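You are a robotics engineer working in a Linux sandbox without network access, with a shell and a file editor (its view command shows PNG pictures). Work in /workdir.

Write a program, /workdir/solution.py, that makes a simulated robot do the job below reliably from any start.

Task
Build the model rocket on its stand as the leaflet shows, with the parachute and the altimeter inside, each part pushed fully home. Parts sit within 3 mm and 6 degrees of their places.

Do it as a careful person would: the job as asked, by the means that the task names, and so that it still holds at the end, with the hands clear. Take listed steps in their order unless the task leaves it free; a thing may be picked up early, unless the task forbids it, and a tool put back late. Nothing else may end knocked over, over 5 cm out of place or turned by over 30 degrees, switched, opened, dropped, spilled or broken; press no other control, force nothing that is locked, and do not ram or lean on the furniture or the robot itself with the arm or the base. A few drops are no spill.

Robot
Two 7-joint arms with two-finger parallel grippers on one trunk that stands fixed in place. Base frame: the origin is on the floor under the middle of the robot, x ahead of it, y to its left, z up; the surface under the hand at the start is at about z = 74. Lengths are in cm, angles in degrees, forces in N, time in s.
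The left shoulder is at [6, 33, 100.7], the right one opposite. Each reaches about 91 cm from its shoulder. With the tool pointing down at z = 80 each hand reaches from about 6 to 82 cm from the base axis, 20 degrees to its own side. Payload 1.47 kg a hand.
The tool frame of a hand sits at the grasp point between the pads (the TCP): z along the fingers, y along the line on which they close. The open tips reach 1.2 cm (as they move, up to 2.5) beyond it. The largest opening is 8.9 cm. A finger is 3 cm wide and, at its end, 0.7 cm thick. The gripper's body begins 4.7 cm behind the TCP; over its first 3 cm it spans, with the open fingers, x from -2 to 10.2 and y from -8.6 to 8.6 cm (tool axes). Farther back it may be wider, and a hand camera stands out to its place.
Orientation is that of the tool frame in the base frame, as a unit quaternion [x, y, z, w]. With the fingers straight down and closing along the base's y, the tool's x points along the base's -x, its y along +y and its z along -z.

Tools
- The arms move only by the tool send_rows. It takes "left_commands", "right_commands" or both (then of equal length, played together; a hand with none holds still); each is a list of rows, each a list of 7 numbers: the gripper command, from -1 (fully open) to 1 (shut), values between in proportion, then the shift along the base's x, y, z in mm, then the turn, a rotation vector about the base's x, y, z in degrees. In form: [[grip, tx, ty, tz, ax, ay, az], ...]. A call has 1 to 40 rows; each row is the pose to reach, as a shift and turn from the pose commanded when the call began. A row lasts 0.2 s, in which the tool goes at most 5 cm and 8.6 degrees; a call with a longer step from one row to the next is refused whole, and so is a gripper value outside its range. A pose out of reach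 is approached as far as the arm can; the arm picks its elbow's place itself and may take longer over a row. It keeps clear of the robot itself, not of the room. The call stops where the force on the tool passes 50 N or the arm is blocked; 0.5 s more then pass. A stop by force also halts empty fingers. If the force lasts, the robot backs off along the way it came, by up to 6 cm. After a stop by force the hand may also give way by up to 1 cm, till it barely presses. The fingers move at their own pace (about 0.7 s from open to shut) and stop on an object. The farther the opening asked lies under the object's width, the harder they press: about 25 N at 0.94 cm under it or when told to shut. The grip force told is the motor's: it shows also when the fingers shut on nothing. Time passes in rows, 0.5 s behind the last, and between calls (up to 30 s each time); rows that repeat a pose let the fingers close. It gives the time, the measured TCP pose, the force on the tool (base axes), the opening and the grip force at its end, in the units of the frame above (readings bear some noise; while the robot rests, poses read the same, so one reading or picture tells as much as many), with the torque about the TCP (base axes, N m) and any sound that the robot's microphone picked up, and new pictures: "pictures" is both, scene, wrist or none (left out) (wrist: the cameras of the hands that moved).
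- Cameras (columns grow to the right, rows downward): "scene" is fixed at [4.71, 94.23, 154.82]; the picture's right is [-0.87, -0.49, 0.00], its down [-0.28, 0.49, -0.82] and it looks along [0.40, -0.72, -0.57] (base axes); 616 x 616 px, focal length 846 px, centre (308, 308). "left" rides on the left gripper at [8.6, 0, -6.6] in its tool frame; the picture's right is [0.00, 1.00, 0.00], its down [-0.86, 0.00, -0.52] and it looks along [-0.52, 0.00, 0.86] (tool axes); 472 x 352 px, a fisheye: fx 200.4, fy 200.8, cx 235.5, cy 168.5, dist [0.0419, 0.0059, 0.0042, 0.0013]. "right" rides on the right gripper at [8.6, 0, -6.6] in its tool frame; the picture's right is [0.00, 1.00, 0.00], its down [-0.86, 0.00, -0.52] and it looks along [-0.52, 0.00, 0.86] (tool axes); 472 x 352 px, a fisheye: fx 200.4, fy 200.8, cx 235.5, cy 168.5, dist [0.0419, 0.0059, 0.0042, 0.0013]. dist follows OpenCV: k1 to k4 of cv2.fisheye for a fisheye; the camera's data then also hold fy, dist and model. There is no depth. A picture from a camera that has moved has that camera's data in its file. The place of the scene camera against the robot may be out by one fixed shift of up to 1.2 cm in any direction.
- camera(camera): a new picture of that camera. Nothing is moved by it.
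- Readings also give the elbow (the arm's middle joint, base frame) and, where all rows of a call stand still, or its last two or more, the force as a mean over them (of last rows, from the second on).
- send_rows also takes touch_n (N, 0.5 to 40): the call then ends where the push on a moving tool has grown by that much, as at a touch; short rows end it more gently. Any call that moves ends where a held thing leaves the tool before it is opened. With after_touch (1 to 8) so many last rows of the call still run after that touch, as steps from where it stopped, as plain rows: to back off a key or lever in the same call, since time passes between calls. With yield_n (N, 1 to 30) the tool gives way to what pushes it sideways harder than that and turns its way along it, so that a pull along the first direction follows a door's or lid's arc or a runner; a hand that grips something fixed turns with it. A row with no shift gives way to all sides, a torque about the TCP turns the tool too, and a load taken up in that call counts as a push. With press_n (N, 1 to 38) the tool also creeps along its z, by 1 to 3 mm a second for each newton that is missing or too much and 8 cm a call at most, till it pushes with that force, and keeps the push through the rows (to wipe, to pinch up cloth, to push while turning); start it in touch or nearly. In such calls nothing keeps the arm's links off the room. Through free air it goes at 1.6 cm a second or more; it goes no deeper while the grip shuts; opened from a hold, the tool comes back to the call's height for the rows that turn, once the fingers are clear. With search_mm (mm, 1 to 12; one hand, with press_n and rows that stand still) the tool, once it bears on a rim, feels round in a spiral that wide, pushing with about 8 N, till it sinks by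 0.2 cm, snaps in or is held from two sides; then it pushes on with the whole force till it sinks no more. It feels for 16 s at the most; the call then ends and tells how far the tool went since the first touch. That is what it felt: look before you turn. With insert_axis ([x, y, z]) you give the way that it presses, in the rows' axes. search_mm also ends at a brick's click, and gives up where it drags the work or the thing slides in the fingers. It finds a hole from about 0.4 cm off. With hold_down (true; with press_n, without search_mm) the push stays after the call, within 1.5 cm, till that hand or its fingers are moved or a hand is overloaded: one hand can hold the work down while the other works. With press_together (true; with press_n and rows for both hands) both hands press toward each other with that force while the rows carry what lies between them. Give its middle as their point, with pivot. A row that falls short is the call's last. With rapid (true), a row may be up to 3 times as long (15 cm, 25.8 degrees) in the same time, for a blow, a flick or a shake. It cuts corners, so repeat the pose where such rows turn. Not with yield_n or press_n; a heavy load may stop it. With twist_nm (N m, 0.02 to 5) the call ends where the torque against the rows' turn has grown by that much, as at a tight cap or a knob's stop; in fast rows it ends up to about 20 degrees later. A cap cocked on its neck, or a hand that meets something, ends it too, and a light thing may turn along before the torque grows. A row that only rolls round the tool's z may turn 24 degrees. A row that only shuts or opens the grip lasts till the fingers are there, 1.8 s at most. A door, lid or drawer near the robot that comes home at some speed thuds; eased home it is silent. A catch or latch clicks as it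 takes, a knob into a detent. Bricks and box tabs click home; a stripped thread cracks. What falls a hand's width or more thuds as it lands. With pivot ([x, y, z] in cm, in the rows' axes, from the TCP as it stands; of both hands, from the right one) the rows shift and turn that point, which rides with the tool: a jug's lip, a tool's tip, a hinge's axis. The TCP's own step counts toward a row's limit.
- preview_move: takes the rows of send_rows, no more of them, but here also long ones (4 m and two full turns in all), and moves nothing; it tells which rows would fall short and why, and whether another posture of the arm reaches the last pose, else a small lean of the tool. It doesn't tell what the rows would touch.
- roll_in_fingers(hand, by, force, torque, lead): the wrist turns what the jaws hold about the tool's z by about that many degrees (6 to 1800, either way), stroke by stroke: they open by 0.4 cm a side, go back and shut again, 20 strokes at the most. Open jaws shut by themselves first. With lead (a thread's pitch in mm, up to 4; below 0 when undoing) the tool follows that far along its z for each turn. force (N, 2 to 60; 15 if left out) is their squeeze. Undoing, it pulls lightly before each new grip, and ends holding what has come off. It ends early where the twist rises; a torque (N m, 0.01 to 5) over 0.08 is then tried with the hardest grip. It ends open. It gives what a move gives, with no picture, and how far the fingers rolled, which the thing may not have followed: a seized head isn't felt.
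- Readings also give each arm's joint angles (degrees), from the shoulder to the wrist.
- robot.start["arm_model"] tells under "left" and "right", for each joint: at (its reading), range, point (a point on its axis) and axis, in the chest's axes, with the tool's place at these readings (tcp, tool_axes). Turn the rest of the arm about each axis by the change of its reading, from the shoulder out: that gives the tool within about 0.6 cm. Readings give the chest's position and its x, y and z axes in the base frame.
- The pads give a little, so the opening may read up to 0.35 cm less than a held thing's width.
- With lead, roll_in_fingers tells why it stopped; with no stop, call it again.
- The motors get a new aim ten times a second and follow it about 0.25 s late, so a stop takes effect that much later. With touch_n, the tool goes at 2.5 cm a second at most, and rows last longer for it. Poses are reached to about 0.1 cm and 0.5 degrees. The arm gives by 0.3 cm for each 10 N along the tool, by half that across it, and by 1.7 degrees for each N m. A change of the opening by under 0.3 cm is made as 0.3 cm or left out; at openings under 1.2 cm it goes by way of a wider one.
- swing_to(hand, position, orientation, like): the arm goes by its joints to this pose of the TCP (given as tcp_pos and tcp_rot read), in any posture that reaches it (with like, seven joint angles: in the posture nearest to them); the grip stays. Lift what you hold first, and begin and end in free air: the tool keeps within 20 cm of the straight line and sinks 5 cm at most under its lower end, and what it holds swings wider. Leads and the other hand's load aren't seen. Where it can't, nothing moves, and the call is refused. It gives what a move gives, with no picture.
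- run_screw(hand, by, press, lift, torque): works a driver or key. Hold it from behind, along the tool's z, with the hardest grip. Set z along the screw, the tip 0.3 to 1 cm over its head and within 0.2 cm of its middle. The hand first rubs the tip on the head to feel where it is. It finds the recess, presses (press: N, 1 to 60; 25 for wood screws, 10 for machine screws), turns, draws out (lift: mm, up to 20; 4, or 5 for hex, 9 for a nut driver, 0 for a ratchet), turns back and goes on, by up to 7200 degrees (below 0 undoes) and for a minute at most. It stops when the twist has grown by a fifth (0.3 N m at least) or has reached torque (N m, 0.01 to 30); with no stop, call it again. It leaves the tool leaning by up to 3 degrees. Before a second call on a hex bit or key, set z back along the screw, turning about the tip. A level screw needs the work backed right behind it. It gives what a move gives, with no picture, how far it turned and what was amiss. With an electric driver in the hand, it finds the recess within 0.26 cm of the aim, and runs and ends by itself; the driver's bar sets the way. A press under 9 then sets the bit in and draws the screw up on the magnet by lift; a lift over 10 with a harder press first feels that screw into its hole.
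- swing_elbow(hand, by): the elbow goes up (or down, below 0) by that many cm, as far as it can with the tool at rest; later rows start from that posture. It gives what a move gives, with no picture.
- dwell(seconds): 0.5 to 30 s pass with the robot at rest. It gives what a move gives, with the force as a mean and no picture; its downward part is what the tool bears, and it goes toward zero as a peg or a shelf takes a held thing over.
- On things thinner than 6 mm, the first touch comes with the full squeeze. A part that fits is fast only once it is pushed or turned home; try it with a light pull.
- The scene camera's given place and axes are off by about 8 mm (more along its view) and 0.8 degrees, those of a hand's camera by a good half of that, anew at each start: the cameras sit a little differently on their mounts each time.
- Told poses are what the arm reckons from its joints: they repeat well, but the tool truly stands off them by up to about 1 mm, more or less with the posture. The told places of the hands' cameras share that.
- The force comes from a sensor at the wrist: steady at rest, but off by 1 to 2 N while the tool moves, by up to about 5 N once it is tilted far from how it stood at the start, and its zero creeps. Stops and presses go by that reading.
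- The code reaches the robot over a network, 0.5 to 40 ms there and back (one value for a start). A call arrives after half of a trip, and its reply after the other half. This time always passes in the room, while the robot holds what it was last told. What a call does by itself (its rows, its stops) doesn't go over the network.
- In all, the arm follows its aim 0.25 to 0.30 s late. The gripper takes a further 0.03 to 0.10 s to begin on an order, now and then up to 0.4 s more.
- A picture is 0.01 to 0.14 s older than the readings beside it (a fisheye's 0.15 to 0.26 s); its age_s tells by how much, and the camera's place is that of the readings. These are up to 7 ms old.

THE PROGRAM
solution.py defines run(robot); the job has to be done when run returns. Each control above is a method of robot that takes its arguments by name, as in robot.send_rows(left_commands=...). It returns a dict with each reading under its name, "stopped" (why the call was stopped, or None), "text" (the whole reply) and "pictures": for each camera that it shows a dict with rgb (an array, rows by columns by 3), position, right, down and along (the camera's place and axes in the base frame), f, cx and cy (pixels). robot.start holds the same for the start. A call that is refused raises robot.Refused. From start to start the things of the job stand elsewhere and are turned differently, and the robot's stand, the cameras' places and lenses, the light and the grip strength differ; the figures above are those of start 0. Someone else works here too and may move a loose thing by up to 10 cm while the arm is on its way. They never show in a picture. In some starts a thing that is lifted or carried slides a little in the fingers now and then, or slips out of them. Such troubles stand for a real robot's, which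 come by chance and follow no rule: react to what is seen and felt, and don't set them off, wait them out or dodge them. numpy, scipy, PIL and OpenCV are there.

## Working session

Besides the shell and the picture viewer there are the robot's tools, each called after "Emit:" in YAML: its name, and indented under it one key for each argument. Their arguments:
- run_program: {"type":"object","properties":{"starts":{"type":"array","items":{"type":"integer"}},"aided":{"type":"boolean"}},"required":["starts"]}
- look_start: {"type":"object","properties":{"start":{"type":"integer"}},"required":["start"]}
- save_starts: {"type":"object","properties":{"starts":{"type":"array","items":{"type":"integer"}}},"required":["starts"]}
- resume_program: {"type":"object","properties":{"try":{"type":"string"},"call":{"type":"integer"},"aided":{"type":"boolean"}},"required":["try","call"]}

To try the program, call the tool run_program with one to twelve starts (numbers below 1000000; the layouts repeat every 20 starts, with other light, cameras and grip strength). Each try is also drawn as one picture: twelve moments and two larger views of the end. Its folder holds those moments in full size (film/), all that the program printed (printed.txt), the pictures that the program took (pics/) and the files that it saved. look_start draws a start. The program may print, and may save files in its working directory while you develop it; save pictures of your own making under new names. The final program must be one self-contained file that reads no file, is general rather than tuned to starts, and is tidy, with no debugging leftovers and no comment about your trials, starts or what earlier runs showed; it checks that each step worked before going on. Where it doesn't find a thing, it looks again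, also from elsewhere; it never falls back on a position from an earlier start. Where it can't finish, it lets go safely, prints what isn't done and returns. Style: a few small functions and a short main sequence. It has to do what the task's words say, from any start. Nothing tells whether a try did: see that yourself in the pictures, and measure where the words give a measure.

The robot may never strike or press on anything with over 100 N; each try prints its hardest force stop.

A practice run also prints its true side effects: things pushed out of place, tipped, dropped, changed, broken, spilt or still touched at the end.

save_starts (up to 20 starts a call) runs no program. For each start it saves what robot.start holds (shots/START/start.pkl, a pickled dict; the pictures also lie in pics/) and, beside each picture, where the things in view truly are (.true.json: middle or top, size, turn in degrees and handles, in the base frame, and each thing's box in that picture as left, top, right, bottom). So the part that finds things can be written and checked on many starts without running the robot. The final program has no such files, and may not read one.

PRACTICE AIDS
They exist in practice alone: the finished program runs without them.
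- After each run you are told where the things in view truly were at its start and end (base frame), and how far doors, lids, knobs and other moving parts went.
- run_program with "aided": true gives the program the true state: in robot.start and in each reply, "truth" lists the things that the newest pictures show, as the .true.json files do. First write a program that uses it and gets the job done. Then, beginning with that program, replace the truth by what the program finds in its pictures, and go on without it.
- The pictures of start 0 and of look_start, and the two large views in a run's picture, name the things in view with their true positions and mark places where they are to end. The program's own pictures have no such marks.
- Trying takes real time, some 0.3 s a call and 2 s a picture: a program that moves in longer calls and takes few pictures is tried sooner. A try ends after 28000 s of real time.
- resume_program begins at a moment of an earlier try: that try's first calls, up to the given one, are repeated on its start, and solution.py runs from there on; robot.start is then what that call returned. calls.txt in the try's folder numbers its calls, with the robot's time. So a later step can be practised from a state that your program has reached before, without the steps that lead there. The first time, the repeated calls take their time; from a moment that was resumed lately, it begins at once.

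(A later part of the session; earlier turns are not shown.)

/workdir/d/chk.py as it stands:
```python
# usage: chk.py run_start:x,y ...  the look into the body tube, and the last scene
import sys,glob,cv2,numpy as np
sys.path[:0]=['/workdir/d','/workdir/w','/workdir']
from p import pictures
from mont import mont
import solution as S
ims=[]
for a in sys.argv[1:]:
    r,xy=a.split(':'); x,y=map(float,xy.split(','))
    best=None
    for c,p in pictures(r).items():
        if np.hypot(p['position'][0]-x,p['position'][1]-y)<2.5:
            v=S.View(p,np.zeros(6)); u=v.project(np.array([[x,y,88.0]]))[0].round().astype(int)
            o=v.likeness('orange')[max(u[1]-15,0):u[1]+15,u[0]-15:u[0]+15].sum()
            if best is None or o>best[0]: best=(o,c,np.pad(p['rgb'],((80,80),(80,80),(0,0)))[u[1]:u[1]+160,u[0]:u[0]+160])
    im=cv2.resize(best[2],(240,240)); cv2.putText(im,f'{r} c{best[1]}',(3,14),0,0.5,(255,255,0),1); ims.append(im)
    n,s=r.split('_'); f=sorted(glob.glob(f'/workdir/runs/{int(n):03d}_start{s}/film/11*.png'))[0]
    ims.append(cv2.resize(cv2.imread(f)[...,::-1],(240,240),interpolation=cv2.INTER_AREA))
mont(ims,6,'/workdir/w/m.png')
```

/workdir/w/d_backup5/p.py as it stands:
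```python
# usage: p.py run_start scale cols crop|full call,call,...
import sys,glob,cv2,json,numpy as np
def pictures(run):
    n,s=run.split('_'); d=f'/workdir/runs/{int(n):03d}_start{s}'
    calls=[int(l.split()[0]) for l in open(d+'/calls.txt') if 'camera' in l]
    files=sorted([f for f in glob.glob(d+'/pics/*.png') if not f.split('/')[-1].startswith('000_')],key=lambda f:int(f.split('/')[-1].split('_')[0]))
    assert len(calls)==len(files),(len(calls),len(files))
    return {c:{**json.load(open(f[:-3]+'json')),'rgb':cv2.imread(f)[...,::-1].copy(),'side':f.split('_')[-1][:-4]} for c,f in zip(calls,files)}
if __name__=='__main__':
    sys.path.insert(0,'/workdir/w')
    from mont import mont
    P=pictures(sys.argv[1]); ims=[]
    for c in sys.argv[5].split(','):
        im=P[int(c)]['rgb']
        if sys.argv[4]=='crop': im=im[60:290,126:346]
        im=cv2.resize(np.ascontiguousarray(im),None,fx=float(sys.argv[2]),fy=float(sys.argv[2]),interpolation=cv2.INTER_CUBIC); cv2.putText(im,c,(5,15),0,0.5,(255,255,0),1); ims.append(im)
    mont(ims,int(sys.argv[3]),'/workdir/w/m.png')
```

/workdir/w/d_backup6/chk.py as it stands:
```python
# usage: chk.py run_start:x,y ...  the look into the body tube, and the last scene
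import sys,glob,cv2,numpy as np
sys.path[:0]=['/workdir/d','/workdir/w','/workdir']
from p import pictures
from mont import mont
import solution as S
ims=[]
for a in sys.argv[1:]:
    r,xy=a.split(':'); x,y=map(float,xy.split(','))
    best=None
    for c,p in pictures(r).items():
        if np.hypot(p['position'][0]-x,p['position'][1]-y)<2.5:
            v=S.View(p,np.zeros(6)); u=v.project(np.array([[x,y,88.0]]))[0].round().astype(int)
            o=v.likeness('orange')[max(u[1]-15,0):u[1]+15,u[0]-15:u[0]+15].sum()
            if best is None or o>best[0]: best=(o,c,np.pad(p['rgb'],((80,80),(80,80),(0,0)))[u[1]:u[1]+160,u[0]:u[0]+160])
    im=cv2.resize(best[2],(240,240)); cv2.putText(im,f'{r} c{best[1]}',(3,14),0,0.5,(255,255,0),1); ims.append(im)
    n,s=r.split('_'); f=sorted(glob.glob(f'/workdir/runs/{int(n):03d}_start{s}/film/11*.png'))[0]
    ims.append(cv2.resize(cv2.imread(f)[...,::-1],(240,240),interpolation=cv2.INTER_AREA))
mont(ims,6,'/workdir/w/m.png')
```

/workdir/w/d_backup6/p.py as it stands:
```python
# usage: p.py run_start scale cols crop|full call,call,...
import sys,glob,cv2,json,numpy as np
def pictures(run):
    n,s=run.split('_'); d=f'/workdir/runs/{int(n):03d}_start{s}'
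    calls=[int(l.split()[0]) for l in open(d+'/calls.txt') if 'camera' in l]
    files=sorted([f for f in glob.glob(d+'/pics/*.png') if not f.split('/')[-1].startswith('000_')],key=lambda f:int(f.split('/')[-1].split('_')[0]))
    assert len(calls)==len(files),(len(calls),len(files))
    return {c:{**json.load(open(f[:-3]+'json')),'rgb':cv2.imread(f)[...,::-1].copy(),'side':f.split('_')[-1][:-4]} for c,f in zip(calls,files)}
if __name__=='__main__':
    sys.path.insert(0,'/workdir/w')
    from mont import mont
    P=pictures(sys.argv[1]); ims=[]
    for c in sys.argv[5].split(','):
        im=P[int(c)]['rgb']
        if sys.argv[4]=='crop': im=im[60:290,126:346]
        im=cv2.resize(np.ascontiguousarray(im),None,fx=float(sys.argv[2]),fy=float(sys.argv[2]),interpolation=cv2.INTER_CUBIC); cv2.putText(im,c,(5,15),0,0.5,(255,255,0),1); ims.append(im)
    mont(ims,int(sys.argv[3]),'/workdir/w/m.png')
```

Emit:
run_program:
  starts: [324,325,326,327]

```text
start 324: the program ran to its end; ended at 1439 s after 834 calls; force stops 0; side effects: none; picture: runs/063_start324/film.png
truly, at the start (base frame, cm): rocket fin middle [48.1, 17.7, 77.3], turned -27.0 degrees; rocket fin middle [46.0, 13.7, 77.3], turned -27.0 degrees; rocket fin middle [44.0, 9.7, 77.3], turned -27.0 degrees; white body tube middle [38.9, -38.7, 78.5], turned -8.0 degrees; packed parachute middle [53.6, -22.1, 76.4], turned 65.0 degrees; blue coupler middle [28.0, -22.5, 75.7], turned -114.0 degrees; rocket altimeter middle [48.7, -10.9, 75.7], turned 152.0 degrees; clear payload tube middle [30.5, -5.0, 76.8], turned 70.0 degrees; red nose cone middle [56.4, -5.9, 77.8], turned 44.0 degrees; fin holder middle [45.9, 13.7, 74.9], turned -117.0 degrees; rocket tail middle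 [43.1, -6.0, 79.0], turned -90.0 degrees; folded teal t-shirt middle [38.8, 44.8, 77.1], turned -89.0 degrees; folded teal t-shirt middle [39.1, 45.2, 75.0], turned -91.0 degrees
truly, at the end (base frame, cm): rocket fin middle [47.7, -5.9, 78.2], turned 0.0 degrees; rocket fin middle [40.5, -10.1, 78.2], turned -120.0 degrees; rocket fin middle [40.4, -1.8, 78.2], turned 120.0 degrees; white body tube middle [42.9, -5.9, 85.3], turned 102.0 degrees; packed parachute middle [42.8, -6.0, 85.2], turned -74.0 degrees; blue coupler middle [42.8, -5.9, 90.3], turned -79.0 degrees; rocket altimeter middle [42.8, -5.8, 92.7], turned 151.0 degrees; clear payload tube middle [42.8, -5.9, 93.8], turned 61.0 degrees; red nose cone middle [42.7, -5.9, 99.2], turned 40.0 degrees; folded teal t-shirt middle [38.8, 44.8, 77.1], turned -89.0 degrees; folded teal t-shirt middle [39.1, 45.2, 75.0], turned -91.0 degrees
Trouble: the fin 2 slipped out of the fingers
Trouble: the fin 2 is not where it was
Trouble: the body tube slipped out of the fingers
Trouble: the body tube is not where it was
Trouble: the parachute slipped out of the fingers
The rocket is built.

start 325: the program ran to its end; ended at 822 s after 524 calls; force stops 0; side effects: none; picture: runs/063_start325/film.png
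truly, at the start (base frame, cm): rocket fin middle [37.8, 19.9, 77.3], turned -24.0 degrees; rocket fin middle [36.0, 15.8, 77.3], turned -24.0 degrees; rocket fin middle [34.1, 11.7, 77.3], turned -24.0 degrees; white body tube middle [62.2, 2.9, 78.5], turned -92.0 degrees; packed parachute middle [46.0, -16.0, 76.4], turned 142.0 degrees; blue coupler middle [48.9, 11.0, 75.7], turned 131.0 degrees; rocket altimeter middle [42.7, -5.3, 75.7], turned -92.0 degrees; clear payload tube middle [35.4, -16.5, 76.8], turned -89.0 degrees; red nose cone middle [52.1, 18.4, 77.8], turned 26.0 degrees; rocket tail middle [48.1, -1.0, 79.0], turned -90.0 degrees; fin holder middle [35.9, 15.9, 74.9], turned -114.0 degrees; rocket leaflet middle [78.2, -3.3, 87.3], turned -91.0 degrees; folded teal t-shirt middle [43.8, 49.8, 77.1], turned -89.0 degrees; folded teal t-shirt middle [44.1, 50.2, 75.0], turned -91.0 degrees
truly, at the end (base frame, cm): rocket fin middle [52.6, -1.0, 78.2], turned 0.0 degrees; rocket fin middle [45.4, -5.2, 78.2], turned -120.0 degrees; rocket fin middle [45.3, 3.1, 78.2], turned 120.0 degrees; white body tube middle [47.8, -1.0, 85.3], turned -113.0 degrees; blue coupler middle [47.8, -1.0, 90.3], turned 132.0 degrees; rocket altimeter middle [47.7, -1.0, 92.7], turned -98.0 degrees; clear payload tube middle [47.7, -1.0, 93.8], turned -69.0 degrees; red nose cone middle [47.7, -1.0, 99.2], turned 9.0 degrees; folded teal t-shirt middle [43.8, 49.8, 77.1], turned -89.0 degrees; folded teal t-shirt middle [44.1, 50.2, 75.0], turned -91.0 degrees
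The rocket is built.

start 326: the program ran to its end; ended at 1013 s after 614 calls; force stops 0; side effects: none; picture: runs/063_start326/film.png
truly, at the start (base frame, cm): rocket fin middle [37.7, 22.4, 77.3], turned 0.0 degrees; rocket fin middle [37.7, 17.9, 77.3], turned 0.0 degrees; rocket fin middle [37.7, 13.4, 77.3], turned 0.0 degrees; white body tube middle [45.9, -10.7, 78.5], turned -55.0 degrees; packed parachute middle [58.0, -2.4, 76.4], turned -27.0 degrees; blue coupler middle [61.5, -23.3, 75.7], turned 88.0 degrees; rocket altimeter middle [27.7, 20.4, 75.7], turned 138.0 degrees; clear payload tube middle [32.5, -13.3, 76.8], turned 37.0 degrees; red nose cone middle [39.3, 31.7, 77.8], turned 44.0 degrees; rocket tail middle [48.1, -1.0, 79.0], turned -90.0 degrees; fin holder middle [37.6, 17.9, 74.9], turned -90.0 degrees; folded teal t-shirt middle [43.8, 49.8, 77.1], turned -89.0 degrees; folded teal t-shirt middle [44.1, 50.2, 75.0], turned -91.0 degrees
truly, at the end (base frame, cm): rocket fin middle [52.7, -1.0, 78.2], turned 0.0 degrees; rocket fin middle [45.4, -5.2, 78.2], turned -120.0 degrees; rocket fin middle [45.4, 3.2, 78.2], turned 120.0 degrees; white body tube middle [47.8, -1.0, 85.3], turned -47.0 degrees; blue coupler middle [47.8, -1.1, 90.3], turned 110.0 degrees; rocket altimeter middle [47.8, -1.1, 92.7], turned 94.0 degrees; clear payload tube middle [47.7, -1.1, 93.8], turned 61.0 degrees; red nose cone middle [47.7, -1.1, 99.2], turned 21.0 degrees; folded teal t-shirt middle [43.8, 49.8, 77.1], turned -89.0 degrees; folded teal t-shirt middle [44.1, 50.2, 75.0], turned -91.0 degrees
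Trouble: the parachute slipped out of the fingers
Trouble: the nose cone is not where it was
The rocket is built.

start 327: the program ran to its end; ended at 770 s after 492 calls; force stops 0; side effects: none; picture: runs/063_start327/film.png
truly, at the start (base frame, cm): rocket fin middle [28.9, 8.3, 77.3], turned 2.0 degrees; rocket fin middle [29.0, 3.8, 77.3], turned 2.0 degrees; rocket fin middle [29.1, -0.7, 77.3], turned 2.0 degrees; white body tube middle [44.2, -34.5, 78.5], turned 120.0 degrees; packed parachute middle [31.1, -10.0, 76.4], turned 28.0 degrees; blue coupler middle [49.8, -13.4, 75.7], turned -159.0 degrees; rocket altimeter middle [56.7, 22.3, 75.7], turned 112.0 degrees; clear payload tube middle [28.5, -30.5, 76.8], turned -78.0 degrees; red nose cone middle [44.0, 6.7, 77.8], turned -174.0 degrees; rocket tail middle [43.1, -11.0, 79.0], turned -90.0 degrees; fin holder middle [28.9, 3.8, 74.9], turned -88.0 degrees; folded teal t-shirt middle [38.8, 39.8, 77.1], turned -89.0 degrees; rocket leaflet middle [70.3, -10.5, 87.3], turned -83.0 degrees; folded teal t-shirt middle [39.1, 40.2, 75.0], turned -91.0 degrees
truly, at the end (base frame, cm): rocket fin middle [47.7, -11.0, 78.2], turned 0.0 degrees; rocket fin middle [40.4, -15.2, 78.2], turned -120.0 degrees; rocket fin middle [40.4, -6.8, 78.2], turned 120.0 degrees; white body tube middle [42.9, -11.1, 85.3], turned 161.0 degrees; blue coupler middle [42.9, -11.1, 90.3], turned 4.0 degrees; rocket altimeter middle [42.8, -11.1, 92.7], turned 83.0 degrees; clear payload tube middle [42.8, -11.1, 93.8], turned -30.0 degrees; red nose cone middle [42.8, -11.1, 99.2], turned 178.0 degrees; folded teal t-shirt middle [38.8, 39.8, 77.1], turned -89.0 degrees; folded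 teal t-shirt middle [39.1, 40.2, 75.0], turned -91.0 degrees
The rocket is built.
```

Emit:
run_program:
  starts: [328,329,330,331]

```text
start 328: the program ran to its end; ended at 784 s after 491 calls; force stops 0; side effects: none; picture: runs/064_start328/film.png
truly, at the start (base frame, cm): rocket fin middle [31.8, 21.7, 77.3], turned -9.0 degrees; rocket fin middle [31.0, 17.3, 77.3], turned -9.0 degrees; rocket fin middle [30.3, 12.8, 77.3], turned -9.0 degrees; white body tube middle [25.8, -8.5, 78.5], turned -178.0 degrees; packed parachute middle [36.1, -32.5, 76.4], turned -166.0 degrees; blue coupler middle [41.3, -21.8, 75.7], turned 154.0 degrees; rocket altimeter middle [47.7, 6.5, 75.7], turned -92.0 degrees; clear payload tube middle [59.4, -15.4, 76.8], turned 24.0 degrees; red nose cone middle [61.0, 18.4, 77.8], turned 44.0 degrees; rocket tail middle [43.1, -1.0, 79.0], turned -90.0 degrees; fin holder middle [30.9, 17.3, 74.9], turned -99.0 degrees; rocket leaflet middle [75.9, -8.1, 87.3], turned -84.0 degrees; folded teal t-shirt middle [38.8, 49.8, 77.1], turned -89.0 degrees; folded teal t-shirt middle [39.1, 50.2, 75.0], turned -91.0 degrees
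truly, at the end (base frame, cm): rocket fin middle [47.6, -1.0, 78.2], turned 0.0 degrees; rocket fin middle [40.3, -5.2, 78.2], turned -120.0 degrees; rocket fin middle [40.3, 3.2, 78.2], turned 120.0 degrees; white body tube middle [42.7, -1.0, 85.3], turned -165.0 degrees; blue coupler middle [42.7, -1.1, 90.3], turned -175.0 degrees; rocket altimeter middle [42.8, -1.0, 92.7], turned -169.0 degrees; clear payload tube middle [42.7, -1.1, 93.8], turned 39.0 degrees; red nose cone middle [42.7, -1.0, 99.2], turned 26.0 degrees; folded teal t-shirt middle [38.8, 49.8, 77.1], turned -89.0 degrees; folded teal t-shirt middle [39.1, 50.2, 75.0], turned -91.0 degrees
The rocket is built.

start 329: the program ran to its end; ended at 770 s after 489 calls; force stops 0; side effects: none; picture: runs/064_start329/film.png
truly, at the start (base frame, cm): rocket fin middle [37.8, 19.6, 77.3], turned 12.0 degrees; rocket fin middle [38.8, 15.2, 77.3], turned 12.0 degrees; rocket fin middle [39.7, 10.8, 77.3], turned 12.0 degrees; white body tube middle [33.1, -4.8, 78.5], turned 40.0 degrees; packed parachute middle [24.6, 1.7, 76.4], turned -36.0 degrees; blue coupler middle [43.1, -20.4, 75.7], turned 92.0 degrees; rocket altimeter middle [47.4, 28.9, 75.7], turned -16.0 degrees; clear payload tube middle [51.3, -19.3, 76.8], turned 51.0 degrees; red nose cone middle [52.3, 13.9, 77.8], turned -33.0 degrees; folded teal t-shirt middle [38.8, 49.8, 77.1], turned -89.0 degrees; rocket tail middle [43.1, -1.0, 79.0], turned -90.0 degrees; folded teal t-shirt middle [39.1, 50.2, 75.0], turned -91.0 degrees; fin holder middle [38.7, 15.2, 74.9], turned -78.0 degrees; rocket leaflet middle [69.1, 7.8, 87.3], turned -86.0 degrees
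truly, at the end (base frame, cm): rocket fin middle [47.6, -0.9, 78.2], turned 1.0 degrees; rocket fin middle [40.2, 3.1, 78.2], turned 121.0 degrees; rocket fin middle [40.4, -5.2, 78.2], turned -119.0 degrees; white body tube middle [42.7, -1.0, 85.3], turned 59.0 degrees; blue coupler middle [42.7, -1.1, 90.3], turned 116.0 degrees; rocket altimeter middle [42.7, -1.1, 92.7], turned -62.0 degrees; clear payload tube middle [42.7, -1.1, 93.8], turned 80.0 degrees; red nose cone middle [42.6, -1.1, 99.2], turned -30.0 degrees; folded teal t-shirt middle [38.8, 49.8, 77.1], turned -89.0 degrees; folded teal t-shirt middle [39.1, 50.2, 75.0], turned -91.0 degrees
The rocket is built.

start 330: the program ran to its end; ended at 765 s after 484 calls; force stops 0; side effects: none; picture: runs/064_start330/film.png
truly, at the start (base frame, cm): rocket fin middle [38.5, 0.6, 77.3], turned 2.0 degrees; rocket fin middle [38.6, -3.9, 77.3], turned 2.0 degrees; rocket fin middle [38.8, -8.4, 77.3], turned 2.0 degrees; white body tube middle [53.3, -1.0, 78.5], turned -84.0 degrees; packed parachute middle [53.1, -20.6, 76.4], turned 26.0 degrees; blue coupler middle [46.1, -26.4, 75.7], turned -115.0 degrees; rocket altimeter middle [55.2, -10.3, 75.7], turned 171.0 degrees; clear payload tube middle [39.9, -33.9, 76.8], turned -121.0 degrees; red nose cone middle [30.8, 19.6, 77.8], turned 46.0 degrees; fin holder middle [38.5, -3.9, 74.9], turned -88.0 degrees; rocket tail middle [48.1, -11.0, 79.0], turned -90.0 degrees; folded teal t-shirt middle [43.8, 39.8, 77.1], turned -89.0 degrees
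truly, at the end (base frame, cm): rocket fin middle [52.6, -11.1, 78.2], turned 0.0 degrees; rocket fin middle [45.3, -15.2, 78.2], turned -120.0 degrees; rocket fin middle [45.4, -6.8, 78.2], turned 120.0 degrees; white body tube middle [47.7, -11.0, 85.3], turned -91.0 degrees; blue coupler middle [47.7, -11.1, 90.3], turned -89.0 degrees; rocket altimeter middle [47.6, -11.0, 92.7], turned 171.0 degrees; clear payload tube middle [47.6, -11.1, 93.8], turned -89.0 degrees; red nose cone middle [47.6, -11.1, 99.2], turned 8.0 degrees; folded teal t-shirt middle [43.8, 39.8, 77.1], turned -89.0 degrees; folded teal t-shirt middle [44.1, 40.2, 75.0], turned -91.0 degrees
The rocket is built.

start 331: the program ran to its end; ended at 942 s after 574 calls; force stops 0; side effects: none; picture: runs/064_start331/film.png
truly, at the start (base frame, cm): rocket fin middle [36.5, 16.0, 77.3], turned 31.0 degrees; rocket fin middle [38.8, 12.1, 77.3], turned 31.0 degrees; rocket fin middle [41.1, 8.2, 77.3], turned 31.0 degrees; white body tube middle [67.0, 9.9, 78.5], turned 172.0 degrees; packed parachute middle [54.2, 8.7, 76.4], turned 103.0 degrees; blue coupler middle [57.3, -16.3, 75.7], turned -55.0 degrees; rocket altimeter middle [55.3, -4.9, 75.7], turned 132.0 degrees; clear payload tube middle [35.8, -28.5, 76.8], turned -108.0 degrees; red nose cone middle [50.9, 20.3, 77.8], turned 159.0 degrees; folded teal t-shirt middle [43.8, 44.8, 77.1], turned -89.0 degrees; fin holder middle [38.7, 12.0, 74.9], turned -59.0 degrees; folded teal t-shirt middle [44.1, 45.2, 75.0], turned -91.0 degrees; rocket tail middle [48.1, -6.0, 79.0], turned -90.0 degrees
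truly, at the end (base frame, cm): rocket fin middle [52.6, -5.8, 78.2], turned 2.0 degrees; rocket fin middle [45.5, -10.2, 78.2], turned -118.0 degrees; rocket fin middle [45.2, -1.9, 78.2], turned 122.0 degrees; white body tube middle [47.7, -6.0, 85.3], turned 147.0 degrees; blue coupler middle [47.7, -6.0, 90.3], turned -43.0 degrees; rocket altimeter middle [47.6, -6.0, 92.7], turned 136.0 degrees; clear payload tube middle [47.7, -6.0, 93.8], turned -73.0 degrees; red nose cone middle [47.6, -5.9, 99.2], turned 129.0 degrees; folded teal t-shirt middle [43.8, 44.8, 77.1], turned -89.0 degrees; folded teal t-shirt middle [44.1, 45.2, 75.0], turned -91.0 degrees
Trouble: the fin 2 slipped out of the fingers
The rocket is built.
```

```bash
cd /workdir; python3 d/chk.py 63_324:42.7,-6 63_325:47.7,-1 63_326:47.7,-1 63_327:42.7,-11 64_328:42.7,-1 64_329:42.7,-1 64_330:47.7,-11 64_331:47.7,-6; cmp solution.py w/final_d.py && echo same; grep -H Trouble runs/06[0134]_start3*/printed.txt | sed 's/runs.//;s/.printed.txt:Trouble//'; grep -h slipped runs/06[0134]_start3*/printed.txt | wc -l; grep -l slipped runs/06[0134]_start3*/printed.txt | wc -l
```

```text
same
060_start313: the parachute slipped out of the fingers
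060_start314: the clear tube is not where it was
060_start314: the altimeter is not where it was
060_start316: the parachute is not where it was
061_start319: the parachute is not where it was
061_start320: the altimeter is not where it was
061_start321: the coupler is not where it was
061_start321: the fin 2 slipped out of the fingers
061_start321: the altimeter slipped out of the fingers
061_start321: there was no room to take the altimeter
061_start322: the altimeter is not where it was
061_start322: the fingers met something at the altimeter
061_start323: the body tube slipped out of the fingers
063_start324: the fin 2 slipped out of the fingers
063_start324: the fin 2 is not where it was
063_start324: the body tube slipped out of the fingers
063_start324: the body tube is not where it was
063_start324: the parachute slipped out of the fingers
063_start326: the parachute slipped out of the fingers
063_start326: the nose cone is not where it was
064_start331: the fin 2 slipped out of the fingers
9
6
```

View /workdir/w/m.png

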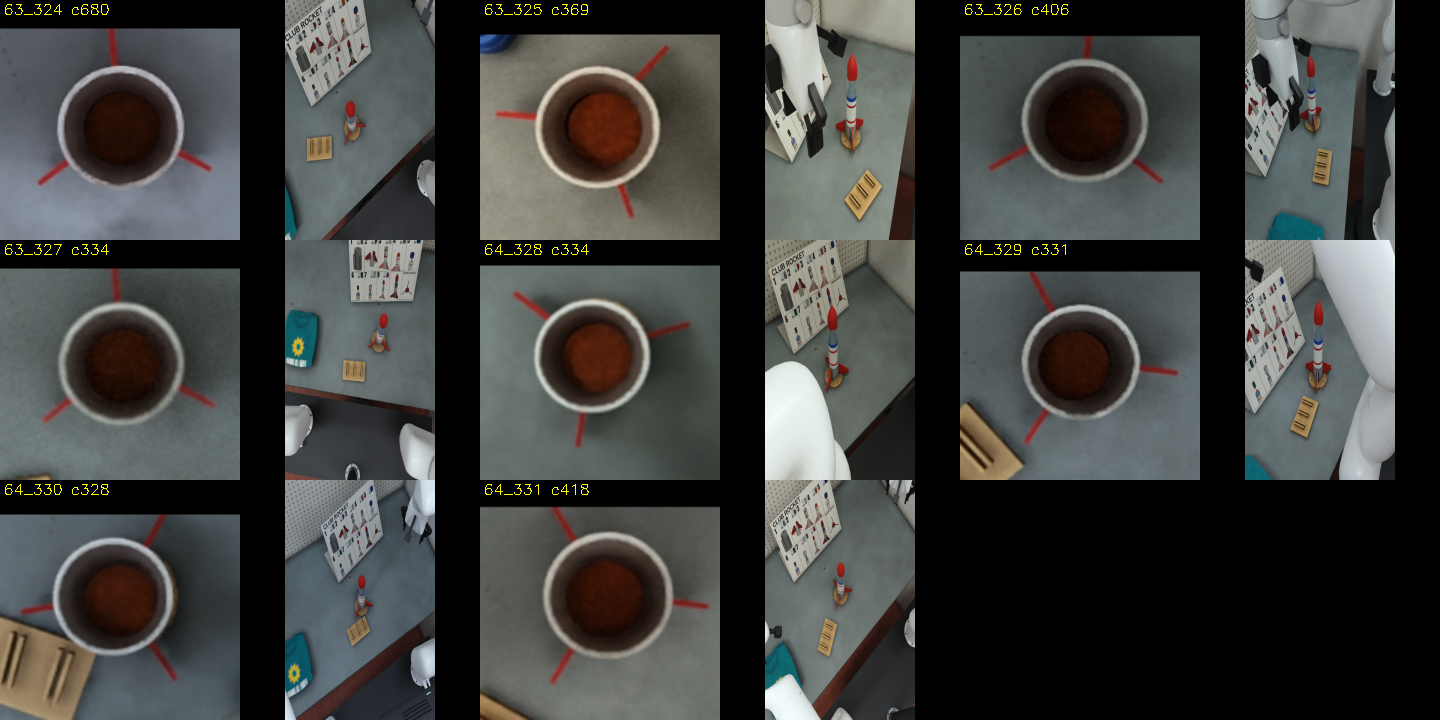

